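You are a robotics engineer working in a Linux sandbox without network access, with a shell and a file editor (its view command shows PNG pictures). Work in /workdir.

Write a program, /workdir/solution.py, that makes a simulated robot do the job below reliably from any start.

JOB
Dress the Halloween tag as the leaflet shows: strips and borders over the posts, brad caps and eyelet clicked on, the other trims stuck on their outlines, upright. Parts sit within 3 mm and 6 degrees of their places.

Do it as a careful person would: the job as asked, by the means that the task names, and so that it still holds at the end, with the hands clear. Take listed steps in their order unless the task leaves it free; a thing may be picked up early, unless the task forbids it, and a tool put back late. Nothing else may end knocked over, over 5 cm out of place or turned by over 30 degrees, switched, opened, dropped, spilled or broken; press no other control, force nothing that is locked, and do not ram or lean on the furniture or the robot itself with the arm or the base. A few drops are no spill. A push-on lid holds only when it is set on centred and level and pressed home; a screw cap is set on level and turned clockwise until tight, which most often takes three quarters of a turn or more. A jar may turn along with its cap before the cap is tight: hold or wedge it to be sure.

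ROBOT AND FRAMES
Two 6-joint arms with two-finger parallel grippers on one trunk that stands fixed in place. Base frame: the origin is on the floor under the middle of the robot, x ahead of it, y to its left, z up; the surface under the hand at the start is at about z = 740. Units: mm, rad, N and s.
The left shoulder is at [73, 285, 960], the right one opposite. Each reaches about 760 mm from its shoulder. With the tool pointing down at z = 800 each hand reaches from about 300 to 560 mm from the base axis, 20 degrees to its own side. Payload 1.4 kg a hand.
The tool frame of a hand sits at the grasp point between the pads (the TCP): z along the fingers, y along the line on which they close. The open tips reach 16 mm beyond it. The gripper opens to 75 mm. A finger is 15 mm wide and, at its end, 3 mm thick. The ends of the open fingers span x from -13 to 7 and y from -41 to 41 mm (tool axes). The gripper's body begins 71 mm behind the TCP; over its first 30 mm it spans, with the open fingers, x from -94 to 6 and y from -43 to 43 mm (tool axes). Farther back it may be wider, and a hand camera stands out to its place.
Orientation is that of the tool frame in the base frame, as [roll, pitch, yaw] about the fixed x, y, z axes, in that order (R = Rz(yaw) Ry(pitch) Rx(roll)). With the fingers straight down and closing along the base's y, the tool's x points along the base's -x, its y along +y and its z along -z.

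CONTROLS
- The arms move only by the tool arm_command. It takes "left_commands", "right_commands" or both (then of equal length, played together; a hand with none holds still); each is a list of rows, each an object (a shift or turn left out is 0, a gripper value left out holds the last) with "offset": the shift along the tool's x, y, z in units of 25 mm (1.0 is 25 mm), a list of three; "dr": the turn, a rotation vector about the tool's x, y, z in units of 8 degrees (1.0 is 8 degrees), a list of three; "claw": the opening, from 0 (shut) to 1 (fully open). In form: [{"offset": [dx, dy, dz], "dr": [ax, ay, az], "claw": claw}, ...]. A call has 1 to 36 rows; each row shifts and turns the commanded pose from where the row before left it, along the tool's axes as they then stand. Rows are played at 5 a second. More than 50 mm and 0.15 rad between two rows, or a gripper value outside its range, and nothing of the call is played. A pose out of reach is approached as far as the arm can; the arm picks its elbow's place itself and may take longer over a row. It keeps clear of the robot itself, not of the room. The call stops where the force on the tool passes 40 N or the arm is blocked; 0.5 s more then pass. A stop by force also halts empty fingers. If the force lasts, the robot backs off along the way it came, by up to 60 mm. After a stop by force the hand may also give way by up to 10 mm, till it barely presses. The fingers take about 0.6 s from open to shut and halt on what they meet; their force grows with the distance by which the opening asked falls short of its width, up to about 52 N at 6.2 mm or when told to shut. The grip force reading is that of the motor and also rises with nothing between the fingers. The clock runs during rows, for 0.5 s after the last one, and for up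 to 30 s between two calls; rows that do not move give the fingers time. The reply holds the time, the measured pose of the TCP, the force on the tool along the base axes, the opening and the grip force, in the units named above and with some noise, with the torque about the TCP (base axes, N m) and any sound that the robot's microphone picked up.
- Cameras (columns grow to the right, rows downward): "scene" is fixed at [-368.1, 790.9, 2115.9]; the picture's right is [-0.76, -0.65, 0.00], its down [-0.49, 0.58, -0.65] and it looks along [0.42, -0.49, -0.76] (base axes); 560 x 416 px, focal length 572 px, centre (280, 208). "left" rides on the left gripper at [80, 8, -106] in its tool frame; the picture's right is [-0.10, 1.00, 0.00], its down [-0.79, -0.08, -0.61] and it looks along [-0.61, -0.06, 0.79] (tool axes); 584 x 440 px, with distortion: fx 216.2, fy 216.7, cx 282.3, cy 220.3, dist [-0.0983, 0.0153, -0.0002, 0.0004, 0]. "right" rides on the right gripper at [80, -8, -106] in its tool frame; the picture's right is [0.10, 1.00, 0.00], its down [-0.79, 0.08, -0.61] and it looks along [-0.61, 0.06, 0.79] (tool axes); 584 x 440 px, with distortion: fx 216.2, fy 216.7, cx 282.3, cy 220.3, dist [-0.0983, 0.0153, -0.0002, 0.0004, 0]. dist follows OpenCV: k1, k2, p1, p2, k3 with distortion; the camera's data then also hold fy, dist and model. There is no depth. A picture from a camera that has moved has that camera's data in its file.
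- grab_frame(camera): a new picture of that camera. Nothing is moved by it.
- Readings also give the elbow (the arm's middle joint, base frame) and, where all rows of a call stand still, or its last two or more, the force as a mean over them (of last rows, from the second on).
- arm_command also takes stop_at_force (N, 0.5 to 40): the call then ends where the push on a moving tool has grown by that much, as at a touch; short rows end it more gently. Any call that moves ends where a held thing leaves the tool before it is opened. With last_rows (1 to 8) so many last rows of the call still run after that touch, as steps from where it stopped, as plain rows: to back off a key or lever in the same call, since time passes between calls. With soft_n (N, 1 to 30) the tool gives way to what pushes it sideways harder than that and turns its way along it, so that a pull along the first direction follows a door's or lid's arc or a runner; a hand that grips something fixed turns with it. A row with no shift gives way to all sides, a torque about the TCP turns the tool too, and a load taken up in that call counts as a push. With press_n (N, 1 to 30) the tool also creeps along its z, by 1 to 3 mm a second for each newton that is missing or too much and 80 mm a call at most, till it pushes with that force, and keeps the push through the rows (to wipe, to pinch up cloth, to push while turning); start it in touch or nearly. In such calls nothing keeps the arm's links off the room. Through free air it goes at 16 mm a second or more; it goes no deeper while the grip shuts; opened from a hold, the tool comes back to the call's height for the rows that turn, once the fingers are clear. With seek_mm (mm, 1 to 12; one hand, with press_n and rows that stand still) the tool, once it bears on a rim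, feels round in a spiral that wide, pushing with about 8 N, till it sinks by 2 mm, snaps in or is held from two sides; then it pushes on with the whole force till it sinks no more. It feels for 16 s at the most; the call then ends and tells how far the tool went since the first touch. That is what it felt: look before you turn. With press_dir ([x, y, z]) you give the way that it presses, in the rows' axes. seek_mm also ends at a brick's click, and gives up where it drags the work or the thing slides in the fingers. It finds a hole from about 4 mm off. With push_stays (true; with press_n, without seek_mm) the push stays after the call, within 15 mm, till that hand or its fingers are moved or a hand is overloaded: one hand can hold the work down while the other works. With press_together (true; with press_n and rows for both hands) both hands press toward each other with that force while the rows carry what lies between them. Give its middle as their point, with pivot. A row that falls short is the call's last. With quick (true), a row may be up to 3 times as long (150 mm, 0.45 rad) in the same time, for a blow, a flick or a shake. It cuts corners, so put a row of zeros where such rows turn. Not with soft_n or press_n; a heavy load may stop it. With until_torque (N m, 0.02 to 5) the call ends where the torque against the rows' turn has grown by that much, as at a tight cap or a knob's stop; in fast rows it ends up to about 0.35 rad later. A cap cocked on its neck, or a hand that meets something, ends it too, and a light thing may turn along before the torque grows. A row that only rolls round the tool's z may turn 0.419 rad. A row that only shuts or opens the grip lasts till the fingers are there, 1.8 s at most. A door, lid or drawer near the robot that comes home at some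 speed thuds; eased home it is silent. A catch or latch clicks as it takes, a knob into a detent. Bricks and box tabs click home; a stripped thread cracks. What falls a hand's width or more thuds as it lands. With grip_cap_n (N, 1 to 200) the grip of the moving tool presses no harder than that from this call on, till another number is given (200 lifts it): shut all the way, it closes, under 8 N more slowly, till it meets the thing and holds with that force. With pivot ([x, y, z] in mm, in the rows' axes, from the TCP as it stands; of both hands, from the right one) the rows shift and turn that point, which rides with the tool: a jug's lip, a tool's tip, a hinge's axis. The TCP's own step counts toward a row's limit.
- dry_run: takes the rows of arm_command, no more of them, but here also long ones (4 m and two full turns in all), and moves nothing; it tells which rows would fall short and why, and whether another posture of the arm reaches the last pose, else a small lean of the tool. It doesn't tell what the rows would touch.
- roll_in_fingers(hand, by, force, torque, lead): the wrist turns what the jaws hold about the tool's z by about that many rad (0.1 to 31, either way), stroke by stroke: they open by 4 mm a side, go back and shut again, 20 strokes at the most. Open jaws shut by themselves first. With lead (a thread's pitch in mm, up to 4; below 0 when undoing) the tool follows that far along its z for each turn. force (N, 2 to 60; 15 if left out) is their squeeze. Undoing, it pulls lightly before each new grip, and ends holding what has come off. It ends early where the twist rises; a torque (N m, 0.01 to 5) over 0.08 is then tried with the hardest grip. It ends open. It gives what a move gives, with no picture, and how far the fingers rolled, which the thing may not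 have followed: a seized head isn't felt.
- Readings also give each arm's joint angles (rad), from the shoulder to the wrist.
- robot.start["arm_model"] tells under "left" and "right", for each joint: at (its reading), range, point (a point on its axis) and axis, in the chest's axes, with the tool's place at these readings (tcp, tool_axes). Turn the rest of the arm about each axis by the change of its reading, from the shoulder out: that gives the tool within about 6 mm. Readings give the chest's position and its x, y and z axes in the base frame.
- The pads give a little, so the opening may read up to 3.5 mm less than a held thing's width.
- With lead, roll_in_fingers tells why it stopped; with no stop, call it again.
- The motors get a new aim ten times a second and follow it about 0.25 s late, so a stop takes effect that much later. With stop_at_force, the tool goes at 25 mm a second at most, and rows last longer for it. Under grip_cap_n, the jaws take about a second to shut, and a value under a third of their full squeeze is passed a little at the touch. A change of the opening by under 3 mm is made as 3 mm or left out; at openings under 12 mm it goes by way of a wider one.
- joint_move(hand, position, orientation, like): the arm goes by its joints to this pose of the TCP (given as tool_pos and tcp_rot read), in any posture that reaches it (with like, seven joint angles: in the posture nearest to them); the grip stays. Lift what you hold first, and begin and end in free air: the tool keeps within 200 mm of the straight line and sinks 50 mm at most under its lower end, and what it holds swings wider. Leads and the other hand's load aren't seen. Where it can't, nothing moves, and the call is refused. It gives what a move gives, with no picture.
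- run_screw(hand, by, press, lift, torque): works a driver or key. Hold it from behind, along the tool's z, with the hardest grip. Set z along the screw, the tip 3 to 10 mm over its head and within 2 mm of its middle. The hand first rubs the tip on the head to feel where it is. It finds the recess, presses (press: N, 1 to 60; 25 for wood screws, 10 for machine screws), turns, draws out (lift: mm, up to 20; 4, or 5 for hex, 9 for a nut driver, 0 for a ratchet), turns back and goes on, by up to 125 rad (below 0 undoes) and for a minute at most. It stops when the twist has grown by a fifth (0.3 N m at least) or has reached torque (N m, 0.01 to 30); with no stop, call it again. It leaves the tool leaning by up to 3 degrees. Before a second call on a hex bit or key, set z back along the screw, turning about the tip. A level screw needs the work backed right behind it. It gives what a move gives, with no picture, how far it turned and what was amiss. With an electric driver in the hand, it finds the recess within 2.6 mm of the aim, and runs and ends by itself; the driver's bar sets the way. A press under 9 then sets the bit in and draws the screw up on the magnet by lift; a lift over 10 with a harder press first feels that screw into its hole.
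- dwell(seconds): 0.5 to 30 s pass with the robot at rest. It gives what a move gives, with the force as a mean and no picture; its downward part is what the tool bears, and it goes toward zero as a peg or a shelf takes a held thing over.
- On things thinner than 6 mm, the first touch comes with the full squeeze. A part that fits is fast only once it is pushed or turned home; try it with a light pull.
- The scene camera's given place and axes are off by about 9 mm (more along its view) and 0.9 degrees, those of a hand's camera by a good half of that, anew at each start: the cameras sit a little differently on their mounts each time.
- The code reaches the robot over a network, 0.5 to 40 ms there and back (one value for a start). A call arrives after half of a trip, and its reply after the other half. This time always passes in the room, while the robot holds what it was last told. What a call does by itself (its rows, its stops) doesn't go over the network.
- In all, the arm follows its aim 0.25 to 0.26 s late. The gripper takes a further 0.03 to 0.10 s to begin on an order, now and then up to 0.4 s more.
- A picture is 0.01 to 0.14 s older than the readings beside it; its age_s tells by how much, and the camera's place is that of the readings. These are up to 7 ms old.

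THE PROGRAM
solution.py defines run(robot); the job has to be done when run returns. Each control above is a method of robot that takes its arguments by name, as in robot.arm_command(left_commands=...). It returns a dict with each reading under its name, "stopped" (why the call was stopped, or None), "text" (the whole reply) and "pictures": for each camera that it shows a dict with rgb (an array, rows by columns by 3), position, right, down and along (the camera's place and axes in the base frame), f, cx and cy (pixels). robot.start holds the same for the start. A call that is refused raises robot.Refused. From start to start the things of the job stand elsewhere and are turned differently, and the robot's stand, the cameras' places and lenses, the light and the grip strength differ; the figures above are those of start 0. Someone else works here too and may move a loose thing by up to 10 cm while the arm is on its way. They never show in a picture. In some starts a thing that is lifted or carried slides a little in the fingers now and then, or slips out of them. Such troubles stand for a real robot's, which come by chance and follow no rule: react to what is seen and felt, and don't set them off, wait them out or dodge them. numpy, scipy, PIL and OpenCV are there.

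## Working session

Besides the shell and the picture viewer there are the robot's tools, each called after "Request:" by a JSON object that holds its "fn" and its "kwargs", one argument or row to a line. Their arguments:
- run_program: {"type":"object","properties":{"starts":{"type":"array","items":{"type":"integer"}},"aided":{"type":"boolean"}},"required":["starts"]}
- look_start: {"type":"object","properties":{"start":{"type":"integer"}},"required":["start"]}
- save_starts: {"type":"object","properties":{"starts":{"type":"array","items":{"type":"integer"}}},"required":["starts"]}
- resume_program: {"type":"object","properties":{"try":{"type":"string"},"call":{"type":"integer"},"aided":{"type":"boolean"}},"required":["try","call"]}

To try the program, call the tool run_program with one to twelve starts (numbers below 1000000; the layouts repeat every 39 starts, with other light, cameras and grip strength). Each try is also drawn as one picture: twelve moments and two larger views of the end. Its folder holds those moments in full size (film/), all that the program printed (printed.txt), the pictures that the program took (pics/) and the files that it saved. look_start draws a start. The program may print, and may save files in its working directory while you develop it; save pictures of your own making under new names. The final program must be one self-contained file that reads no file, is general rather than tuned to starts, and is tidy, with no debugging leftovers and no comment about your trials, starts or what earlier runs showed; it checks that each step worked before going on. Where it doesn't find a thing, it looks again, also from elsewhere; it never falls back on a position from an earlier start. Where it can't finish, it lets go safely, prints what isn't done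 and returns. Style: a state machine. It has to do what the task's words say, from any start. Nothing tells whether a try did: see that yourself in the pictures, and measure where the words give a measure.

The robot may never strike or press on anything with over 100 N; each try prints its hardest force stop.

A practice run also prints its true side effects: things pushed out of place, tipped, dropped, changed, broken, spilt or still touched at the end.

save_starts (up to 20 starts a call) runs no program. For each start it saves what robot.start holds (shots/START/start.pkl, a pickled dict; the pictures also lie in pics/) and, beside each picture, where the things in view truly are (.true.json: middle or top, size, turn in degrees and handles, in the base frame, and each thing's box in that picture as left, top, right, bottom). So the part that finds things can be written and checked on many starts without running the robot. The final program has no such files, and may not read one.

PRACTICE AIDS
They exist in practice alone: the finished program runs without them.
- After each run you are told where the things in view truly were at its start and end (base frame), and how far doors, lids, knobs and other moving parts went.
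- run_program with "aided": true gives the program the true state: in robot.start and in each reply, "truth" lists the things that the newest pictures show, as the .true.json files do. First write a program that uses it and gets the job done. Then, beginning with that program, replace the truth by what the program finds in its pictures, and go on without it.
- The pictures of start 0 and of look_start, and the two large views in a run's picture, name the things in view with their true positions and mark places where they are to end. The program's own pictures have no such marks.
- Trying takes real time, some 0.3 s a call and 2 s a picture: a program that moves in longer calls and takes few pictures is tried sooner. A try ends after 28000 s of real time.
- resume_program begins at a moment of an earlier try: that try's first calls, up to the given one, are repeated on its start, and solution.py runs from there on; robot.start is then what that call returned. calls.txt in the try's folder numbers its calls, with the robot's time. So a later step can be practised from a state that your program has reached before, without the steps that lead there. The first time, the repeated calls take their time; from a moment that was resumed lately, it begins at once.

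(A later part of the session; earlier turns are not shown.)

```bash
cd /workdir && cat src/e_room.py src/b_kit.py && cat dev/trace.py
```

```text
# ---------------------------------------------------------------- keeping clear

def blocks(half_x, half_y, top, *centres):
    return [prism(box(-half_x, half_x, -half_y, half_y) + centre, BOARD_Z, top) for centre in pairs(*centres)]


# What is built onto the board: the tag with its posts and its nest, and the stands that the parts come on.
POST_BODIES = [prism(ring(2.5, 8, post), 0, POST_HEIGHT) for post in POSTS]
FIXTURES = [prism(BOARD, TABLE_Z, BOARD_Z), prism(TAG_OUTLINE, BOARD_Z, 0), *POST_BODIES,
            *blocks(11, 3, 0, 65, 63, 65, -63, -82, 63, -82, -63), *blocks(3, 10, 0, 123, 24, 123, -24, -123, 24, -123, -24),
            *blocks(5, 5, STAND_Z, 60, 105, 60, -105, -60, 105, -60, -105), *blocks(6, 6, STAND_Z, 35, 200, 35, 260),
            *blocks(10.5, 6, STAND_Z, 100, 200, 100, 260), *blocks(21, 32, STAND_Z, -40, 230),
            *blocks(3, 11, STAND_Z, -124, 230), *blocks(9, 12, STAND_Z, 95, -190, 95, -270),
            *blocks(9, 9, STAND_Z, 20, -170, 20, -230, 20, -290), *blocks(10, 10, STAND_Z, -60, -230)]
LEAFLET_FOOT, LEAFLET_LEAN, LEAFLET_TOP, LEAFLET_HALF_WIDTH = 164, 25 * DEG, 262, 215
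LEAFLET = pairs(0, -13, 128, 262, 200, -13).repeat(2, 0)
LEAFLET = np.c_[LEAFLET[:, 0] + LEAFLET_FOOT, [LEAFLET_HALF_WIDTH, -LEAFLET_HALF_WIDTH] * 3, LEAFLET[:, 1]]
FLOOR = at_height(box(-600, TABLE_FRONT, -700, 700), TABLE_Z)
CLOTH = prism(pairs(150, -470, 170, -420, 210, -397, 258, -352, 330, -400, 330, -560, 165, -550), TABLE_Z, 40)
WALL = prism(box(-520, 360, -700, -610), TABLE_Z, 1000)
BODY_ROOM = 4.0


def skin(rings, pitch):
    """Points round a body that is given as rectangles: z, x range, y range."""
    return np.concatenate([edge(box(*cut[1:]), cut[0], LIGHT, pitch)[:, :3] for cut in rings] +
                          [at_height(box(*cut[1:]), cut[0]) for cut in rings])


FINGER_SKIN = np.r_[skin(finger_rings(TIP, 12, 9, 6, 3, 0), 3.5), skin(finger_rings(-4, -8, -13, -18, -24, -32), 7)]
BODY_SKIN = np.r_[skin([(-43, -92, 8, -36, 36), (-64, -94, 11, -45, 45), (-125, -94, 11, -45, 45), (-190, -94, 11, -45, 45)], 18),
                  skin([(z, 66, 102, -24, 24) for z in (-97, -138)], 10)]


@functools.lru_cache(256)
def finger_points(gap):
    return np.r_[FINGER_SKIN + EY * gap / 2, (FINGER_SKIN + EY * gap / 2) * (1, -1, 1)]


class Relief:
    """The heights of all that a hand must keep off, as maps with cells of 1 mm."""

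    CORNER, CELLS = np.array([-520, -700]), (880, 1400)

    def __init__(self, bodies):
        heights = np.full(self.CELLS, TABLE_Z, np.float32)
        self.highest = max(corners[:, 2].max() for corners in bodies)
        for corners in sorted([*bodies, CLOTH, WALL], key=lambda corners: corners[:, 2].max()):
            outline = np.round((corners[:, :2] - self.CORNER)[:, ::-1] * 8).astype(np.int32)
            cv2.fillConvexPoly(heights, cv2.convexHull(outline), float(corners[:, 2].max()), shift=3)
        x, y = (np.arange(count) + low for count, low in zip(self.CELLS, self.CORNER))
        slope = np.minimum((x[x > LEAFLET_FOOT] - LEAFLET_FOOT) / math.tan(LEAFLET_LEAN) + TABLE_Z + 10, LEAFLET_TOP)
        heights[np.ix_(x > LEAFLET_FOOT, abs(y) < LEAFLET_HALF_WIDTH)] = slope[:, None]
        self.maps = {0: heights}

    def height(self, points, margin=0):
        """The ground under points, taking in what stands up to the margin aside."""
        if margin not in self.maps:
            self.maps[margin] = cv2.dilate(self.maps[0], cv2.getStructuringElement(cv2.MORPH_ELLIPSE, (2 * margin + 1,) * 2))
        cells = np.clip(np.round(np.asarray(points)[..., :2] - self.CORNER).astype(int), 0, np.array(self.CELLS) - 1)
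        return self.maps[margin][cells[..., 0], cells[..., 1]]

    def over(self, points, margin=0):
        return (points[..., 2] - self.height(points, margin)).min(-1)

    def room(self, tool, gap, margin=1):
        """How far the hand could sink from this pose before it touches."""
        return min(self.over(carry(tool, finger_points(round(gap))), margin), self.over(carry(tool, BODY_SKIN), 5) - BODY_ROOM)


def raised(tool, points, level):
    """The tool lifted until none of these points that ride with it is under the level."""
    return shifted(tool, EZ * max(0.0, level - carry(tool, points)[:, 2].min()))


def reachable(arm, pose, step, most, margin=0.0):
    """The poses in reach, of those that lie step by step from this one toward the arm's handiest spot."""
    toward = unit((carry(arm.base(), (350, -220 * arm.sign, 0)) - pose[:3, 3]) * (1, 1, 0))
    poses = (shifted(pose, toward * by) for by in range(0, most, step))
    return (pose for pose in poses if arm.joints_for(pose, margin) is not None)


def route(arm, relief, start, goal, gap, load=NO_POINTS):
    """Joint angles that lead from one pose over everything to another, or None."""
    points = np.r_[finger_points(round(gap))[::3], BODY_SKIN, load]
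    level = relief.highest + 12

    def leg(a, b):
        ends = arm.joints_for(a), arm.joints_for(b)
        if ends[0] is None or ends[1] is None:
            return None
        count = int(max(norm(b[:3, 3] - a[:3, 3]) / 28, abs(ends[1] - ends[0]).max() / 0.085, norm(rotvec(inv(a) @ b)) / 0.085)) + 2
        goals = []
        for time in np.arange(1, count + 1) / count:
            share = time - math.sin(2 * math.pi * time) / (4 * math.pi)
            swung = arm.pose_at(ends[0] + (ends[1] - ends[0]) * share)
            straight = frame(a[:3, 3] + (b[:3, 3] - a[:3, 3]) * share, swung[:3, :3])
            for pose in (raised(straight, points, level), raised(swung, points, level)):
                q = arm.joints_for(pose)
                if q is not None and relief.over(carry(pose, points), 5) > 3:
                    break
            else:
                return None
            goals.append(q)
        return goals

    up, down = (next(reachable(arm, raised(end, points, level), 5, 60), None) for end in (start, goal))
    if up is None or down is None:
        return None
    hubs = [arm.base() @ frame((x, -arm.sign * y, z), tool_turn(arm.sign * yaw * DEG, 10 * DEG))
            for x, y, z, yaw in ((360, 230, 850, 15), (330, 300, 940, 0), (340, 100, 900, 35))]
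    for stops in ([], *([hub] for hub in hubs), *([shifted(up, EZ * 70), hub, shifted(down, EZ * 70)] for hub in hubs)):
        stops = [up, *stops, down]
        legs = [leg(a, b) for a, b in zip(stops, stops[1:])]
        if None not in legs:
            rise = [arm.joints_for(blend(start, up, share)) for share in (0.1, 0.25, 0.5, 0.8, 1, 1)]
            fall = [arm.joints_for(blend(down, goal, share)) for share in (0.4, 0.75, 1)]
            goals = rise * int(up[2, 3] > start[2, 3] + 4) + sum(legs, []) + fall * int(down[2, 3] > goal[2, 3] + 1)
            return [q for q in goals if q is not None]
    return None


# ---------------------------------------------------------------- the kit

TABLE_Z, BOARD_Z, STAND_Z = -13.0, -5.0, 3.0        # heights in the tag's frame
BOARD, TABLE_FRONT = box(-180, 150, -330, 330), -228.0

# Tints: the change of log colour (r, g, b) from outside a patch to inside it.
LIGHT, DARK = np.array([1, 1, 1]) / 3, np.array([-1, -1, -1]) / 3
GOLD, ORANGE, RED = np.array([0, 0.6, -0.6]), np.array([0.7, -0.3, -0.4]), np.array([1.0, 0, 0])
PURPLE, GREEN = np.array([0, -0.8, 0.8]), np.array([-1.0, 1.0, 0])
CREAM, GREY = np.array([0, 0.5, 0.5]), np.array([-0.5, -0.9, 1.4])
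# Hues: log r/g and log g/b, less those of the board.
GOLD_HUE, ORANGE_HUE, PURPLE_HUE, GREEN_HUE = HUES = (0.04, 0.8), (0.35, 0.38), (0.1, -0.75), (-0.47, 0.42)
NO_PROBES = np.zeros((0, 14))


def probe_rows(points, along, outward, tint, width=0.0, room=99.0):
    """Probes: place, direction along and out of the edge, tint, width (lines only), free room beside it."""
    return np.c_[points, along, outward, np.tile(np.r_[tint, width, room], (len(points), 1))]


def edge(outline, z, tint, pitch=2.0, **kind):
    """Probes round a closed outline at height z."""
    outline = np.asarray(outline, np.float32)
    if cv2.contourArea(outline, oriented=True) < 0:
        outline = outline[::-1]
    outline = at_height(np.r_[outline, outline[:1]], z)
    sides = np.diff(outline, axis=0)
    run = np.r_[0, np.cumsum(np.linalg.norm(sides, axis=1))]
    count = max(6, round(run[-1] / pitch))
    marks = (np.arange(count) + 0.5) / count * run[-1]
    points = np.stack([np.interp(marks, run, outline[:, k]) for k in range(3)], 1)
    along = unit(sides)[np.searchsorted(run, marks) - 1]
    return probe_rows(points, along, np.cross(along, EZ), tint, **kind)


def dots(centres, size, room):
    points = at_height(centres, 0)
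    return np.concatenate([probe_rows(points, np.tile(a, (len(points), 1)), np.tile(b, (len(points), 1)),
                                      LIGHT, size, room) for a, b in ((EX, EY), (EY, EX))])


class Shape:
    """What a thing looks like.

    marks, beneath: edges on its top and on its underside; rim: the top edge of a wall that reaches
    down to the foot; solids: convex bodies that are known by their outline.
    """

    def __init__(self, marks=(), rim=(), beneath=(), solids=(), contrast=0.15, facing_up=True, foot=0.0):
        self.marks, self.rim, self.beneath = (np.concatenate([NO_PROBES, *rows]) for rows in (marks, rim, beneath))
        self.solids, self.contrast, self.facing_up, self.foot = solids, contrast, facing_up, foot


@dataclass(eq=False)
class Kind:
    """A sort of part.  Its own frame lies at the middle of its underside, x toward the tag's top."""
    name: str
    shape: Shape
    outline: np.ndarray
    height: float
    grips: list = field(default_factory=list)       # x, y, heading of the closing line (degrees), width
    hue: tuple = None                               # its strongest colour
    bodies: list = None                             # the room that it takes, as convex bodies
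    wall: tuple = None                              # the heights between which the pads can hold it
    tips: float = 2.0                               # how far the fingertips stay above its underside
    squeeze: float = 15.0                           # N
    anchors: np.ndarray = None                      # the points that must meet their place: holes, stem or corners

    def __post_init__(self):
        self.bodies = self.bodies or [Solid(prism(self.outline, 0, self.height))]
        self.corners = np.concatenate([body.corners for body in self.bodies])
        self.radius = float(np.linalg.norm(self.outline, axis=1).max())
        self.round = not self.grips
        self.middle = EZ * self.height / 2
        self.wall = self.wall or (0, self.height)
        if self.anchors is None:
            self.anchors = np.zeros((1, 3)) if self.round else at_height(ring(self.radius * 0.7, 4), 0)

    def filling(self):
        """Points all through the part."""
        axes = [np.arange(low, high, 2.0) for low, high in zip(self.corners.min(0), self.corners.max(0))]
        grid = np.stack(np.meshgrid(*axes), -1).reshape(-1, 3)
        return np.concatenate([self.corners, *(grid[body.depth(grid) < 0.01] for body in self.bodies)])


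TAG_OUTLINE = mirrored(120, 36, 96, 60, -120, 60)
POSTS, POST_HEIGHT, EYELET_HOLE = pairs(76, 50, 76, -50, -100, 50, -100, -50), 11.5, (104, 0)
STARS = np.array([(11 * i, 11 * j + 5.5 * (i % 2)) for i in range(-10, 11) for j in range(-5, 6 - i % 2)])
STARS = STARS[STARS[:, 0] + abs(STARS[:, 1]) < 150]
PLAQUE = mirrored(14.1, 0, 11.9, 17.5, 0, 15.0, -11.9, 17.5, -14.1, 0)
BOTTLE = mirrored(17.4, 6, 15.7, 10.2, 11.5, 11.8, -3.5, 11.8, -7.6, 10.2, -9.3, 6, -9.8, 3, -15.5, 3, -16.2, 5,
                  -17.6, 5)[:, ::-1]
TAG_LINES = [box(7, 59, -37.1, 37.1), PLAQUE + (-20, 20.5), BOTTLE + (-20, -20.5),
             *(ring(11.1, 32, (-59, y)) for y in (28, 0, -28))]
TAG = Shape([*(edge(line, 0, LIGHT, 4, width=1.0, room=12) for line in TAG_LINES), dots(STARS, 3.0, 4.5)],
            [edge(TAG_OUTLINE, 0, DARK, 6)], contrast=0.07, foot=BOARD_Z)
TAG_BODY = Shape([edge(TAG_OUTLINE, 0, DARK, 6)], contrast=0.12)


def holes(*centres):
    return [edge(ring(2.85, 16, centre), 3, DARK, 1.5, room=4) for centre in centres]


def strip_kind():
    outline = box(-102, 102, -7, 7)
    ends = edge(outline, 3, ORANGE, 1.5)
    shape = Shape(holes((88, 0), (-88, 0)), [edge(outline, 3, ORANGE, 4), ends[abs(ends[:, 0]) > 101]], contrast=0.1)
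    return Kind("strip", shape, outline, 3, [(x, 0, 90, 14) for x in (0, -25, 25)], ORANGE_HUE, tips=-0.7,
                anchors=np.array([88 * EX, -88 * EX]))


def bone_kind():
    bone = union(pairs(-4.3, 7.6, 0.1, 8.8, 4.3, -7.6, -0.1, -8.8),
                 *(ring(2.9, 24, np.multiply(centre, side)) for centre in ((-0.5, 8.7), (-3.7, 7.8)) for side in (1, -1)))
    outline = union(box(-7.5, 7.5, -60, 60), *(ring(5, 24, (x, y * 8.9)) for x in (-5, 5) for y in range(-4, 5)))
    shape = Shape([*(edge(bone + (0, y), 3, LIGHT, room=4) for y in (27, 0, -27)), *holes((0, 50), (0, -50))],
                  [edge(outline, 3, -RED, 2.5)])
    grips = [(0, y, 0, 20) for y in (0, 18, -18, 27, -27)] + [(0, y, 0, 15) for y in (51, -51)]
    return Kind("bone border", shape, outline, 3, grips, PURPLE_HUE, tips=-1.0, anchors=np.array([50 * EY, -50 * EY]))


def pumpkin_kind():
    wide = mirrored(4.2, 0, 3.6, 5.8, 0.3, 9.3, -4, 10.6, -8, 9.7, -11.2, 6.6, -12.3, 0)
    tall = mirrored(7.4, 0, 7.1, 4, 4, 7, -2, 8.4, -7, 7.6, -11, 4.7, -12.3, 0)
    outline = np.r_[pairs(15.3, -29, 13.7, 15, 10.5, 36), mirrored(6.6, 38, 6.6, 60, -9.2, 60, -9.2, 40, -14.3, 40)]
    rim = edge(outline, 3, -RED, 2.5)
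    bodies = np.concatenate([edge(body + (0, y), 3, RED, room=5)
                             for body, y in ((wide, 28.6), (tall, 9.5), (wide, -9.4), (tall, -28.7))])
    clear = (abs(bodies[:, 7]) < 0.8) | (abs(bodies[:, 1]) > 35)
    eyes = [edge(ring(1, 12) * (2.6, 1.5) + (-0.1, y), 3, -RED, room=3) for y in (12.5, 6.4, -25.6, -31.6)]
    shape = Shape([bodies[clear], *eyes, *holes((0, 50), (0, -50))], [rim[abs(rim[:, 1]) > 41]])
    grips = [(0, y, 0, 29) for y in (9, -29)] + [(-1.3, y, 0, 16) for y in (51, -51)]
    return Kind("pumpkin border", shape, outline, 3, grips, ORANGE_HUE, tips=-1.0, anchors=np.array([50 * EY, -50 * EY]))


def cat_kind():
    cat = pairs(7.8, -13.2, 5.2, -16.3, 5.3, -20, 7.8, -23.3, 0, -23.8, -3.4, -22, -7, -25, -12, -26.2, -17.7, -25.3,
                -18, -27.3, -21.1, -27.3, -21.1, -11.2, -17.7, -11.2, -17.4, -12.7, -12, -11.8, -7, -13, -3.5, -15.4, 0, -12.8)
    moon = pairs(21, 22.3, 21, 26.5, 18, 30.6, 13, 32.2, 8, 30.7, 5, 26.5, 4.7, 23, 5.8, 20, 8.3, 17.4, 7.8, 22, 10, 25.3,
                 14, 26.7, 18, 25.6)
    outline = box(-27, 27, -38, 38)
    shape = Shape([edge(cat, 5, DARK, 1.5), edge(moon, 5, LIGHT, 3, room=4), edge(box(-24.6, 24.6, -35.4, 35.4), 5, -ORANGE, 4)],
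                  [edge(outline, 5, ORANGE, 4)], contrast=0.1)
    return Kind("cat picture", shape, outline, 5, [(0, y, 0, 54) for y in (0, 14, -14, 26, -26)], ORANGE_HUE, tips=1.5)


def bat_kind():
    outline = mirrored(6, 2.7, 3.3, 3, 3.3, 6, 5.5, 9, -0.5, 17.5, -1, 12.7, -4.5, 10.2, -3.3, 7.3, -5.7, 4.2, -6.1, 0)
    shape = Shape(rim=[edge(outline, 7, DARK, 1.2)], contrast=0.25, foot=2.5)
    return Kind("bat", shape, outline, 7, [(0, 0, 0, 12), (0, 0, 90, 35)])


def label_kind(name, face, tint, grips, hue=None):
    outline = face * (np.ptp(face, axis=0) + 1.8) / np.ptp(face, axis=0)
    return Kind(name, Shape([edge(face, 7, tint, 1.5)], contrast=0.25), outline, 7, grips, hue)


def rosette_kind(name, tint, hue):
    shape = Shape([edge(ring(4.55), 12, CREAM, 1.2, room=6)], solids=[Solid(lathe((11.6, 3), (11.6, 10.5)), tint)])
    return Kind(name, shape, ring(11.6), 13, hue=hue, wall=(3, 11), tips=3.5,
                bodies=[Solid(lathe((8.5, 0), (11.6, 3), (11.6, 10.5), (4.5, 13)))])


def cap_kind():
    body = Solid(lathe((7.8, 0), (7.8, 7.5), (6.3, 10.1), (3.5, 11.5), (0.1, 12)), GOLD)
    shape = Shape(beneath=[edge(ring(2.9), 0, DARK, 1.2, room=4)], solids=[body])
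    return Kind("brad cap", shape, ring(8), 12, hue=GOLD_HUE, bodies=[body], wall=(0, 9), tips=2.5, squeeze=30)


def eyelet_kind():
    solids = [Solid(lathe((8.8, 0), (8.8, 8)), GOLD), Solid(lathe((3.3, -4.5), (4.3, -3.3), (4.3, 0)), GOLD),
              Solid(lathe((2.6, 8.5), (9.3, 25)), GREY)]
    bodies = [*solids[:2], Solid(lathe((2.6, 8.5), (8.4, 25)))]
    return Kind("eyelet", Shape(solids=solids), ring(9), 8, hue=GOLD_HUE, bodies=bodies, tips=0.8, squeeze=25,
                anchors=np.array([-4.5 * EZ]))


STRIP, BONES, PUMPKINS, CAT, BAT = strip_kind(), bone_kind(), pumpkin_kind(), cat_kind(), bat_kind()
POISON = label_kind("poison label", PLAQUE, LIGHT, [(0, 0, 0, 30), (0, 0, 90, 36)])
VENOM = label_kind("venom label", BOTTLE, np.array([0, 1.0, 0]), [(0, 4, 0, 25), (0, 0, 90, 37)], GREEN_HUE)
ROSETTES = [rosette_kind("orange rosette", ORANGE, ORANGE_HUE), rosette_kind("purple rosette", PURPLE, PURPLE_HUE),
            rosette_kind("green rosette", GREEN, GREEN_HUE)]
CAP, EYELET = cap_kind(), eyelet_kind()
TWO_FACED = (STRIP, BONES, POISON)      # these look much the same when turned half round

# The hand, in the tool's frame, with y counted from a finger's inner face.
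TIP, TIP_HALF_WIDTH = 14.8, 7.0
FINGER_EDGE = np.array([(6.5, 22.9, -50.0), (6.6, 15.6, -32.5), (6.4, 7.5, -13.0), (6.4, 5.1, 0.3), (6.5, 2.6, 14.0),
                        (5.3, 0.4, 14.9), (-4.4, 0.0, 14.1), (-17.1, 0.1, 0.4), (-30.1, 1.0, -14.2), (-43.4, 1.9, -28.8)])
FINGER_CUTS = np.array([(TIP, -7, 7, 0, 3), (8, -12, 7, 0, 4), (0, -18, 7, 0, 5.3), (-13, -32, 7, 0.5, 8),
                        (-32, -60, 7, 1, 16), (-43, -92, 8, 2, 21), (-66, -92, 11, 3, 24)])     # z, x range, y range
FINGER_SOLIDS = [[Solid(np.concatenate([at_height(box(*cut[1:]) * (1, side), cut[0]) for cut in cuts]))
                  for cuts in (FINGER_CUTS[:4], FINGER_CUTS[3:])] for side in (1, -1)]
HAND_BODY = Solid(prism(box(-94, 11, -45, 45), -190, -64))
CAMERA_BODY = Solid(prism(box(66, 102, -24, 24), -138, -97))


def finger_rings(*levels):
    return [[np.interp(-z, -FINGER_CUTS[:, 0], column) for column in FINGER_CUTS.T] for z in levels]


HAND_HULL = np.concatenate([CAMERA_BODY.corners, *(at_height(box(x0, x1, -20 - y, 20 + y), z) for z in range(15, -140, -8)
                                                   for _, x0, x1, _, y in finger_rings(z))])


def finger_shape(gap):
    """The outlines that the two fingers show to their own camera."""
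    groups = []
    for side in (1, -1):
        corners = (FINGER_EDGE + EY * gap / 2) * (1, side, 1)
        for a, b in zip(corners, corners[1:]):
            count = 2 + int(norm(b - a) / 3.5)
            points = a + (b - a) * (np.arange(count)[:, None] + 0.5) / count
            along = np.tile(unit(b - a), (count, 1))
            groups.append(probe_rows(points, along, -side * unit(np.cross(along, points - (80, 0, -106))), DARK))
    return Shape(groups, contrast=0.25, facing_up=False)


def hand_blockers(tool, gap):
    return [(HAND_BODY, tool)] + [(solid, tool @ frame(EY * side * gap / 2))
                                  for side, solids in zip((1, -1), FINGER_SOLIDS) for solid in solids]


# ---- development wrapper
import os,re,sys,time,pickle,builtins,traceback
np.set_printoptions(precision=1,suppress=True,linewidth=220)
LOGF=open('trace.txt','w'); VIEWS=[]; SUM=[]; T0=time.time(); CTX={}
def log(*a): builtins.print(*a,file=LOGF,flush=True)
def print(*a): log('!!',*a); SUM.append(' '.join(map(str,a))[:150])
def ytr(T):
    y=T[:3,1]; roll=math.asin(y[2]); yaw=math.atan2(-y[0],y[1]); M=(spin(2,yaw)@spin(0,roll)).T@T[:3,:3]; return '%d/%d/%d'%(round(yaw/DEG),round(math.atan2(M[0,2],-M[2,2])/DEG),round(roll/DEG))
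def six(T): return untwist(T)*(1,1,1,57.3,57.3,57.3)
class Robo:
    def __init__(s,r): s.r=r; s.start=r.start; s.Refused=r.Refused; s.n=0; s.t=0; s.truth=None
    def __getattr__(s,name):
        def call(**k):
            if time.time()-T0>LIMIT: raise TimeoutError
            s.n+=1; t=time.time(); r=getattr(s.r,name)(**k)
            if r.get('truth') and name=='grab_frame': s.truth=r['truth']
            if name in('arm_command','joint_move'):
                dt=r['t']-s.t; s.t=r['t']; h=[l for l in r['text'].splitlines() if l.startswith('heard')]
                if h or r['stopped']: log('   call',s.n,h,r['stopped'])
                if time.time()-t>25*dt+20: log('   SLOW call',s.n,'%.0f s for %.1f'%(time.time()-t,dt))
            if name=='dry_run' and 'every row is in reach' not in r['text']: log('   dry',r['text'][:300])
            return r
        return call
def wrap(cls,name,after):
    f=getattr(cls,name)
    def g(s,*a,**k):
        r=f(s,*a,**k); after(s,r,*a,**k); return r
    setattr(cls,name,g)
def truth_of(job,item):
    if not job.robot.truth or 'org' not in CTX: return ''
    T=[(norm(np.array(t['centre'])-CTX['org']-item.middle),t) for t in job.robot.truth if t['name'].split()[-1]==item.kind.name.split()[-1]]
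    if not T: return ''
    t=min(T,key=first)[1]; mid=EZ*(11 if item.kind is EYELET else item.kind.height/2)
    return 'TRUE-est %s yaw %d tilt %d'%(np.array(t['centre'])-CTX['org']-carry(item.pose,mid),t['yaw'],t['tilt'])
def after_look(job,view,*a,**k):
    VIEWS.append(dict(n=job.robot.n,side=job.arm.side,state=CTX['state'],pose=view.pose.copy(),focal=view.focal,centre=view.centre,dist=view.dist,mount=job.arm.mount(),gap=job.arm.gap,tool=job.arm.pose,anchored=view.anchored,q=job.arm.q.copy(),errors=job.arm.errors.copy(),from_base=job.arm.from_base,given_mount=job.arm.given_mount,learn=(a[0] if a else k.get('learn',True)),
        items=[(i.kind.name,i.pose.copy(),i.placed) for i in job.bench.items],held=job.hold and job.item.kind.name,fits=[]))
    log('   look #%d %s tag=%s tool %s %s'%(job.robot.n,job.arm.side[0],CTX.get('tag'),job.arm.pose[:3,3],ytr(job.arm.pose)))
wrap(Job,'look',after_look)
_st=Arm.see_tag
def see_tag(s,view,*a,**k):
    before=view.pose@inv(s.mount()); f=_st(s,view,*a,**k); d=carry(view.pose@inv(s.mount()),(0,0,TIP))-carry(before,(0,0,TIP))
    CTX['tag']=f and '%.2f/%d d%s'%(f.score,f.count,d); return f
Arm.see_tag=see_tag
def after_fit(b,f,view,item,cov,slack):
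    if VIEWS: VIEWS[-1]['fits'].append((item.kind.name,f.pose.copy(),f.score,f.count))
    log('     fit %s %.2f/%.2f/%d moved %s -> %s lean %.1f yaw %.1f'%(item.kind.name,f.score,f.weakest,f.count,f.pose[:3,3]-item.pose[:3,3],f.pose[:3,3],lean_of(f.pose)/DEG,yaw_of(f.pose)/DEG))
wrap(Bench,'fit',after_fit)
wrap(Bench,'confirm',lambda b,r,view,item:log('     confirm',r,item.kind.name,item.pose[:3,3],'lean %.0f yaw %.0f'%(lean_of(item.pose)/DEG,(math.atan2(item.pose[1,2],item.pose[0,2]) if item.kind.round else yaw_of(item.pose))/DEG),truth_of(CTX['job'],item)))
wrap(Job,'see_hold',lambda j,r,*a,**k:log('     hold',r,six(j.hold.pose)[:3],'anchors',carry(j.item.pose,j.item.kind.anchors)[:2].ravel(),'gap',j.arm.gap,truth_of(j,j.item)))
wrap(Job,'fault',lambda j,r,view,place:log('     fault',place.kind.name,r and round(r,2),truth_of(j,place.item or j.item)))
_steer=Arm.steer
def steer(s,pose,points=FINGERTIP,*a):
    n=s.robot.n; m=s.miss(pose,points); _steer(s,pose,points,*a); log('     steer %d: %s -> %s'%(s.robot.n-n,np.array(m),np.array(s.miss(pose,points))))
Arm.steer=steer
def state_wrap(name):
    f=getattr(Job,name)
    def g(j):
        CTX['state']=name; CTX['job']=j; x=''
        if name=='approach': p=j.plan; x='%s %s at %s %s gap %.0f cost %.1f to %s %s'%(j.item.kind.name,p.arm.side,p.pick.tool[:3,3],ytr(p.pick.tool),p.pick.gap,p.cost,p.place.fix.name,p.place.pose[:3,3])
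        if name in('seat','lay'): x='goal %s %s open %.0f'%(j.goal[:3,3],ytr(j.goal@inv(j.hold.pose)),j.opening)
        if name=='choose': x=' '.join('%s(%d,%d,%d)'%(i.kind.name[:3],*i.pose[:2,3],lean_of(i.pose)/DEG) for i in j.bench.items if i.kind.round and not i.placed); x=x*(x!=CTX.get('x')); CTX['x']=x or CTX.get('x')
        log('[%d t%.0f r%.0f c%.0f] %s %s'%(j.robot.n,j.robot.t,time.time()-T0,time.process_time(),name.upper(),x)); return f(j)
    setattr(Job,name,g)
MOVES=[]
_play=Arm.play
def play(s,aims,gap=None,**k):
    d=dict(n=s.robot.n,side=s.side,q0=s.q.copy(),aim0=s.aim.copy(),aims=np.array(aims),state=CTX.get('state'),gap=s.gap,t0=s.robot.t); MOVES.append(d); t=time.time()
    try: _play(s,aims,gap,**k)
    finally: d.update(q1=s.q.copy(),real=time.time()-t,t1=s.robot.t,force=s.reply[s.side+'_force'],stopped=s.reply.get('stopped'))
Arm.play=play
_choose=Job.choose
def choose(j):
    todo=[p for p in j.places if p.item is None]
    if todo and todo[0].tries>=DEVTRIES:
        print('DEV skip',todo[0].kind.name); j.places.remove(todo[0]); SKIPPED.append(todo[0].kind.name)
    return _choose(j)
Job.choose=choose; SKIPPED=[]; DEVTRIES=9
for st in State:
    if st is not State.DONE: state_wrap(st.name.lower())
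LIMIT=3800
def run(robot):
    m=re.search(r'start(\d+)',os.getcwd()); sys.path.insert(0,'/workdir/tools')
    if m:
        from lay import ORG
        CTX['org']=ORG[int(m.group(1))%39]
    job=Job(Robo(robot)); CTX['start']=int(m.group(1)) if m else 0
    if 'setup' in globals(): setup(job,CTX['start'])
    try: job.run()
    except TimeoutError: SUM.insert(0,'TIMEOUT')
    except Exception: log(traceback.format_exc()); SUM.append(traceback.format_exc()[-600:])
    finally:
        pickle.dump(VIEWS,open('views.pkl','wb')); pickle.dump(MOVES,open('moves.pkl','wb'))
        builtins.print('\n'.join([k+(' x%d'%SUM.count(k))*(SUM.count(k)>1) for k in dict.fromkeys(SUM)][:10])); builtins.print('calls %d sim %.0f real %.0f cpu %.0f'%(job.robot.n,job.robot.t,time.time()-T0,time.process_time()),'tries',[p.tries for p in job.places])
```

```bash
cd /workdir && cp -r src tmp/src_bak5 && grep -v "steer\|SLOW" runs/046_start483/trace.txt | sed -n '/CLICK/,$p' | cut -c1-190 | head -70; cat tools/g1.py tools/g5.py | head -90
```

```text
[37 t46 r73 c7] APPROACH brad cap left at [-163.    27.6   12.3] -60/0/0 gap 30 cost 2.9 to CLICK [76. 50.  6.]
   look #42 l tag=0.85/303 d[-0.3 -0.9  0.4] tool [-164.9   28.2   34.3] -60/0/0
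     confirm True brad cap [-161.7   26.7   -5. ] lean 0 yaw 12 TRUE-est [-0.3  0.3  0. ] yaw 43 tilt 0
[42 t58 r88 c7] REACH 
   look #49 l tag=0.81/274 d[-0.4 -0.9 -0.4] tool [-161.7   26.8   13.1] -60/0/0
     fit brad cap 0.82/0.74/23 moved [0.6 0.2 0. ] -> [-161.1   26.8   -5. ] lean 0.0 yaw -60.0
[50 t67 r98 c7] GRIP 
   look #54 l tag=0.84/365 d[-0.9 -1.1 -0.4] tool [-162.4   27.1   36.2] -60/0/0
     fit brad cap 0.81/0.77/13 moved [-0.8  0.6 -0.1] -> [-162.8   27.    17.8] lean 0.4 yaw -60.0
     fit brad cap 0.73/0.67/11 moved [-0.7  0.5 -0.3] -> [-162.8   26.9   17.7] lean 0.8 yaw -59.9
     hold False [-0.7  0.  18.3] anchors [-162.    26.4   18. ] gap 14.7 TRUE-est [-1.   1.6  1. ] yaw 44 tilt 0
[54 t72 r109 c8] CARRY 
   look #57 l tag=0.89/391 d[-1.  -0.5 -0.6] tool [75.4 50.4 47.4] -60/0/0
     fit brad cap 0.88/0.80/14 moved [-0.3  0.5 -0.4] -> [75.4 50.3 28.7] lean 0.2 yaw -60.2
     fit brad cap 0.93/0.89/14 moved [-0.5  0.5 -0.4] -> [75.3 50.3 28.8] lean 1.3 yaw -60.1
     hold False [-0.7  0.  18.3] anchors [75.7 49.8 29.2] gap 14.7 TRUE-est [-0.7  1.2  0.8] yaw 44 tilt 0
[57 t77 r118 c8] SEAT goal [76. 50.  6.] -60/0/0 open 27
   look #62 l tag=0.90/381 d[-0.7  0.3 -0.3] tool [75.7 50.2 31.7] -60/0/0
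     fit brad cap 0.94/0.92/15 moved [-0.5  0.5 -0.4] -> [75.6 50.1 13. ] lean 0.3 yaw -60.2
     hold True [-0.  -0.2 18.7] anchors [75.6 50.1 13. ] gap 14.6 TRUE-est [-0.6  0.9  1. ] yaw 44 tilt 0
   look #64 l tag=0.88/369 d[ 0.3 -0.1  0.4] tool [76.3 49.  26.2] -60/0/0
     fit brad cap 0.94/0.94/15 moved [ 0.   0.1 -0. ] -> [76.6 49.   7.9] lean 0.2 yaw -60.1
     hold True [ 0.  -0.1 18.8] anchors [76.6 49.   7.9] gap 14.6 TRUE-est [-0.6  1.   1.1] yaw 44 tilt 0
   weak click
[65 t87 r139 c8] RELEASE 
!! The brad cap has not clicked; taking it anew where it stands.
[68 t91 r146 c8] CHOOSE bra(76,50,0) eye(-193,-130,92) bra(-150,-138,0) ora(-15,-212,0) bra(-93,-224,0) pur(25,-271,19) gre(-26,-270,0) bra(30,-338,0)
[68 t91 r146 c8] APPROACH brad cap left at [75.5 50.  25.8] 0/0/0 gap 30 cost 2.7 to CLICK [76. 50.  6.]
   look #71 l tag=0.89/271 d[-0.5  0.4 -0.6] tool [75.3 49.2 48.1] 0/0/0
     fit brad cap 0.96/0.94/23 moved [-0.6  0.3 -0. ] -> [75.4 50.3  8.5] lean 0.0 yaw 0.5
     fault brad cap 0.83 TRUE-est [ 0.6 -0.3 -1.5] yaw 44 tilt 0
[71 t95 r151 c8] REACH 
   look #78 l tag=0.88/269 d[ 0.3 -0.2  0.7] tool [76.6 48.9 28. ] 0/0/0
     fit brad cap 0.89/0.81/25 moved [-0.4 -0.  -0. ] -> [75.  50.3  8.5] lean 0.1 yaw -0.1
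[90 t112 r173 c8] GRIP 
   call 91 ['heard: snap'] None
!! Setback in grip: the fingers have not closed on the brad cap
[91 t114 r176 c8] RECOVER 
[93 t116 r179 c8] CHOOSE bra(75,50,0) eye(-193,-130,92) bra(-150,-138,0) ora(-15,-212,0) bra(-93,-224,0) pur(25,-271,19) gre(-26,-270,0) bra(30,-338,0)
[93 t116 r179 c8] APPROACH brad cap left at [75.  49.9 25.8] 45/0/0 gap 30 cost 3.0 to CLICK [76. 50.  6.]
   look #96 l tag=0.93/260 d[-0.6  0.2 -0.4] tool [74.7 49.6 47.4] 45/0/0
     fit brad cap 1.00/1.00/25 moved [-0.4 -0.9 -0. ] -> [75.  49.3  8.5] lean 0.0 yaw -0.1
     fault brad cap 0.83 TRUE-est [ 1.   0.7 -2.5] yaw 46 tilt 0
[96 t121 r184 c9] REACH 
   look #102 l tag=0.91/225 d[0.7 1.  0.4] tool [74.7 48.4 26.4] 45/0/0
     fit brad cap 1.00/1.00/28 moved [-0.2 -0.2 -0. ] -> [74.8 49.1  8.5] lean 0.0 yaw 45.0
[103 t128 r191 c9] GRIP 
[104 t129 r195 c9] CLICK 
[107 t136 r214 c9] RELEASE 
!! The brad cap has not clicked; taking it anew where it stands.
[110 t140 r221 c9] CHOOSE bra(76,50,0) eye(-193,-130,92) bra(-150,-138,0) ora(-15,-212,0) bra(-93,-224,0) pur(25,-271,19) gre(-26,-270,0) bra(30,-338,0)
[110 t140 r221 c9] APPROACH brad cap left at [75.6 49.6 25.8] 45/0/0 gap 30 cost 1.9 to CLICK [76. 50.  6.]
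   look #113 l tag=0.92/267 d[ 0.4 -0.2  0.1] tool [75.2 49.2 47.5] 45/0/0
     fit brad cap 0.96/0.94/24 moved [-1.  -0.8 -0. ] -> [75.  49.2  8.5] lean 0.0 yaw 0.2
     fault brad cap 0.83 TRUE-est [ 1.   0.8 -2.5] yaw 47 tilt 0
[113 t142 r224 c9] REACH 
   look #120 l tag=0.89/225 d[1.  1.7 0.4] tool [74.6 47.2 27.2] 45/0/0
     fit brad cap 0.86/0.77/24 moved [-0.2 -0.2 -0. ] -> [74.9 49.   8.5] lean 0.1 yaw 45.0
[124 t152 r237 c9] GRIP 
[125 t154 r240 c9] CLICK 
[128 t161 r257 c9] RELEASE 
!! The brad cap has not clicked; taking it anew where it stands.
[131 t165 r264 c9] CHOOSE 
[131 t165 r264 c9] APPROACH brad cap left at [75.6 49.6 25.8] 45/0/0 gap 30 cost 2.0 to CLICK [76. 50.  6.]
   look #134 l tag=0.91/251 d[-0.3 -0.1 -0.2] tool [75.7 49.3 47.6] 45/0/0
     fit brad cap 0.92/0.91/23 moved [-0.8 -0.5 -0. ] -> [75.2 49.5  8.5] lean 0.0 yaw -0.1
     fault brad cap 0.83 TRUE-est [ 0.8  1.5 -2.5] yaw 47 tilt 0
[134 t166 r266 c9] REACH 
   look #141 l tag=0.87/214 d[1.  1.1 0.5] tool [75.5 48.  27.5] 45/0/0
     fit brad cap 0.79/0.71/22 moved [-0.5 -0.6 -0. ] -> [74.7 48.9  8.5] lean 0.1 yaw 45.0
exec(open('/workdir/tools/lib.py').read()); from lay import LAY,ORG
class Rb:
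    def __init__(s,n): s.start=pickle.load(open(f'/workdir/shots/{n}/start.pkl','rb'))
def setup(n):
    rb=Rb(0); arms=[Arm(rb,'right'),Arm(rb,'left')]
    for a in arms: a.from_base=inv(frame(ORG[n])); a.parked=True
    B=Bench(); B.items=[Item(k,flat(x,y,3)) for k,x,y in STANDS]; G=B.ground()
    ros=sorted([t for t in LAY[n] if 'ros' in t['name']],key=lambda t:-t['centre'][1])
    for t in LAY[n]:
        c=np.array(t['centre'])-ORG[n]; lean=t['tilt']
        if 'ros' in t['name']:
            k=ROSETTES[[r is t for r in ros].index(True)]; st=min(((20,-170),(20,-230),(20,-290)),key=lambda s:norm(c[:2]-s)); d=c[:2]-st
            h=(0 if d[0]>0 else math.pi) if abs(d[0])>abs(d[1]) else math.pi/2*np.sign(d[1]); mid=6.5
        elif 'cap' in t['name']: k=CAP; h=math.pi; mid=6
        elif 'eye' in t['name']: k=EYELET; h=t['yaw']*DEG; mid=11
        else: continue
        R=tipped(lean,h); pose=frame(c-R@EZ*mid,R); pose[2,3]-=G.over(carry(pose,k.filling)); B.items.append(Item(k,pose))
    return arms,B
def ytr(T):
    y=T[:3,1]; roll=math.asin(y[2]); yaw=math.atan2(-y[0],y[1]); M=(spin(2,yaw)@spin(0,roll)).T@T[:3,:3]; return '%d/%d/%d'%(round(yaw/DEG),round(math.atan2(M[0,2],-M[2,2])/DEG),round(roll/DEG))
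if __name__=='__main__':
  V=len(sys.argv)>2
  for n in eval(sys.argv[1]):
    arms,B=setup(n); out=[]; t0=time.time(); slow=0
    for place in leaflet():
        for k in range(4):
            t1=time.time(); plan=None
            for it in sorted(B.loose(place.kind),key=lambda i:norm(i.middle-place.pose[:3,3])):
                P=Planner(arms,B,it); plan=P.plan(place)
                if plan: break
            slow=max(slow,time.time()-t1)
            if not plan: out.append('FAIL:'+place.kind.name); break
            put=P.put(plan.arm,plan.hold,plan.place); end=put.tool@plan.hold.pose
            txt='%s %s c%.1f %s>%s'%(place.kind.name[:4],plan.arm.side[0],plan.cost,ytr(plan.pick.tool),ytr(put.tool))
            if V: print(txt,'q3 %.2f %.2f'%(plan.arm.joints_for(plan.pick.tool)[2],plan.arm.joints_for(put.tool)[2]),'gaps',plan.pick.gap-plan.hold.width,put.gap-plan.hold.width,'costs %.1f %.1f %.1f'%(plan.hold.cost,plan.pick.cost,put.cost),'mid in tool',carry(plan.hold.pose,EZ*np.mean(place.kind.wall)),'end',end[:3,3],'lean %.0f'%(lean_of(end)/DEG),'t %.1f'%(time.time()-t1))
            it.pose=plan.place.pose
            if plan.place is place:
                it.placed=True
                if plan.cost>9: out.append(txt)
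                break
            out.append('via(%d,%d,%d) '%(*it.pose[:2,3],lean_of(it.pose)/DEG)+txt)
    print(n,ORG[n][:2],'t %.0f/%.1f'%(time.time()-t0,slow),' | '.join(out),flush=True)
import sys; A=sys.argv[1:]; sys.argv=sys.argv[:1]
exec(open('g1.py').read().split("if __name__")[0])
for n,xy in ((10,(-205,-214)),(17,(-212,-171)),(23,(239,-249)),(12,(219,-238)),(37,(211,-311)),(24,(193,-271))):
    arms,B=setup(n)
    for p in leaflet()[:4]:
        it=min(B.loose(p.kind),key=lambda i:norm(i.middle-p.pose[:3,3])); it.pose=p.pose; it.placed=True
    it=min(B.loose(CAP),key=lambda i:norm(i.middle[:2]-xy))
    for m in (0.06,0.01):
        t=time.time(); P=Planner(arms,B,it,m); plan=P.plan(leaflet()[4])
        print(n,m,'t %.1f'%(time.time()-t),plan and (plan.arm.side,round(plan.cost,1),ytr(plan.pick.tool),plan.pick.gap,plan.arm.joints_for(plan.pick.tool),plan.place.fix,plan.place.pose[:3,3],lean_of(plan.place.pose)/DEG))
    if A:
      for arm in arms:
        for tilt in (-33,-17,0,16,28,34,39,44,48):
            out=[]
            for yaw in range(-180,180,15):
                for roll in (0,8,-8,16,-16):
                    R=tool_turn(yaw*DEG,tilt*DEG,roll*DEG); T=frame(it.middle+EZ*1-R@(0,0,12),R); q=arm.joints_for(T,0.01)
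                    if q is not None: out.append('%d/%d(q%.2f r%.0f%s)'%(yaw,roll,q[2],P.relief.room(T,22,0),'' if arm.joints_for(shifted(T,EZ*HOVER),0.005) is not None else ' nohover'))
                    if q is not None and roll==0: break
            if out and n in eval(A[0]): print('   ',arm.side,tilt,' '.join(out))
```

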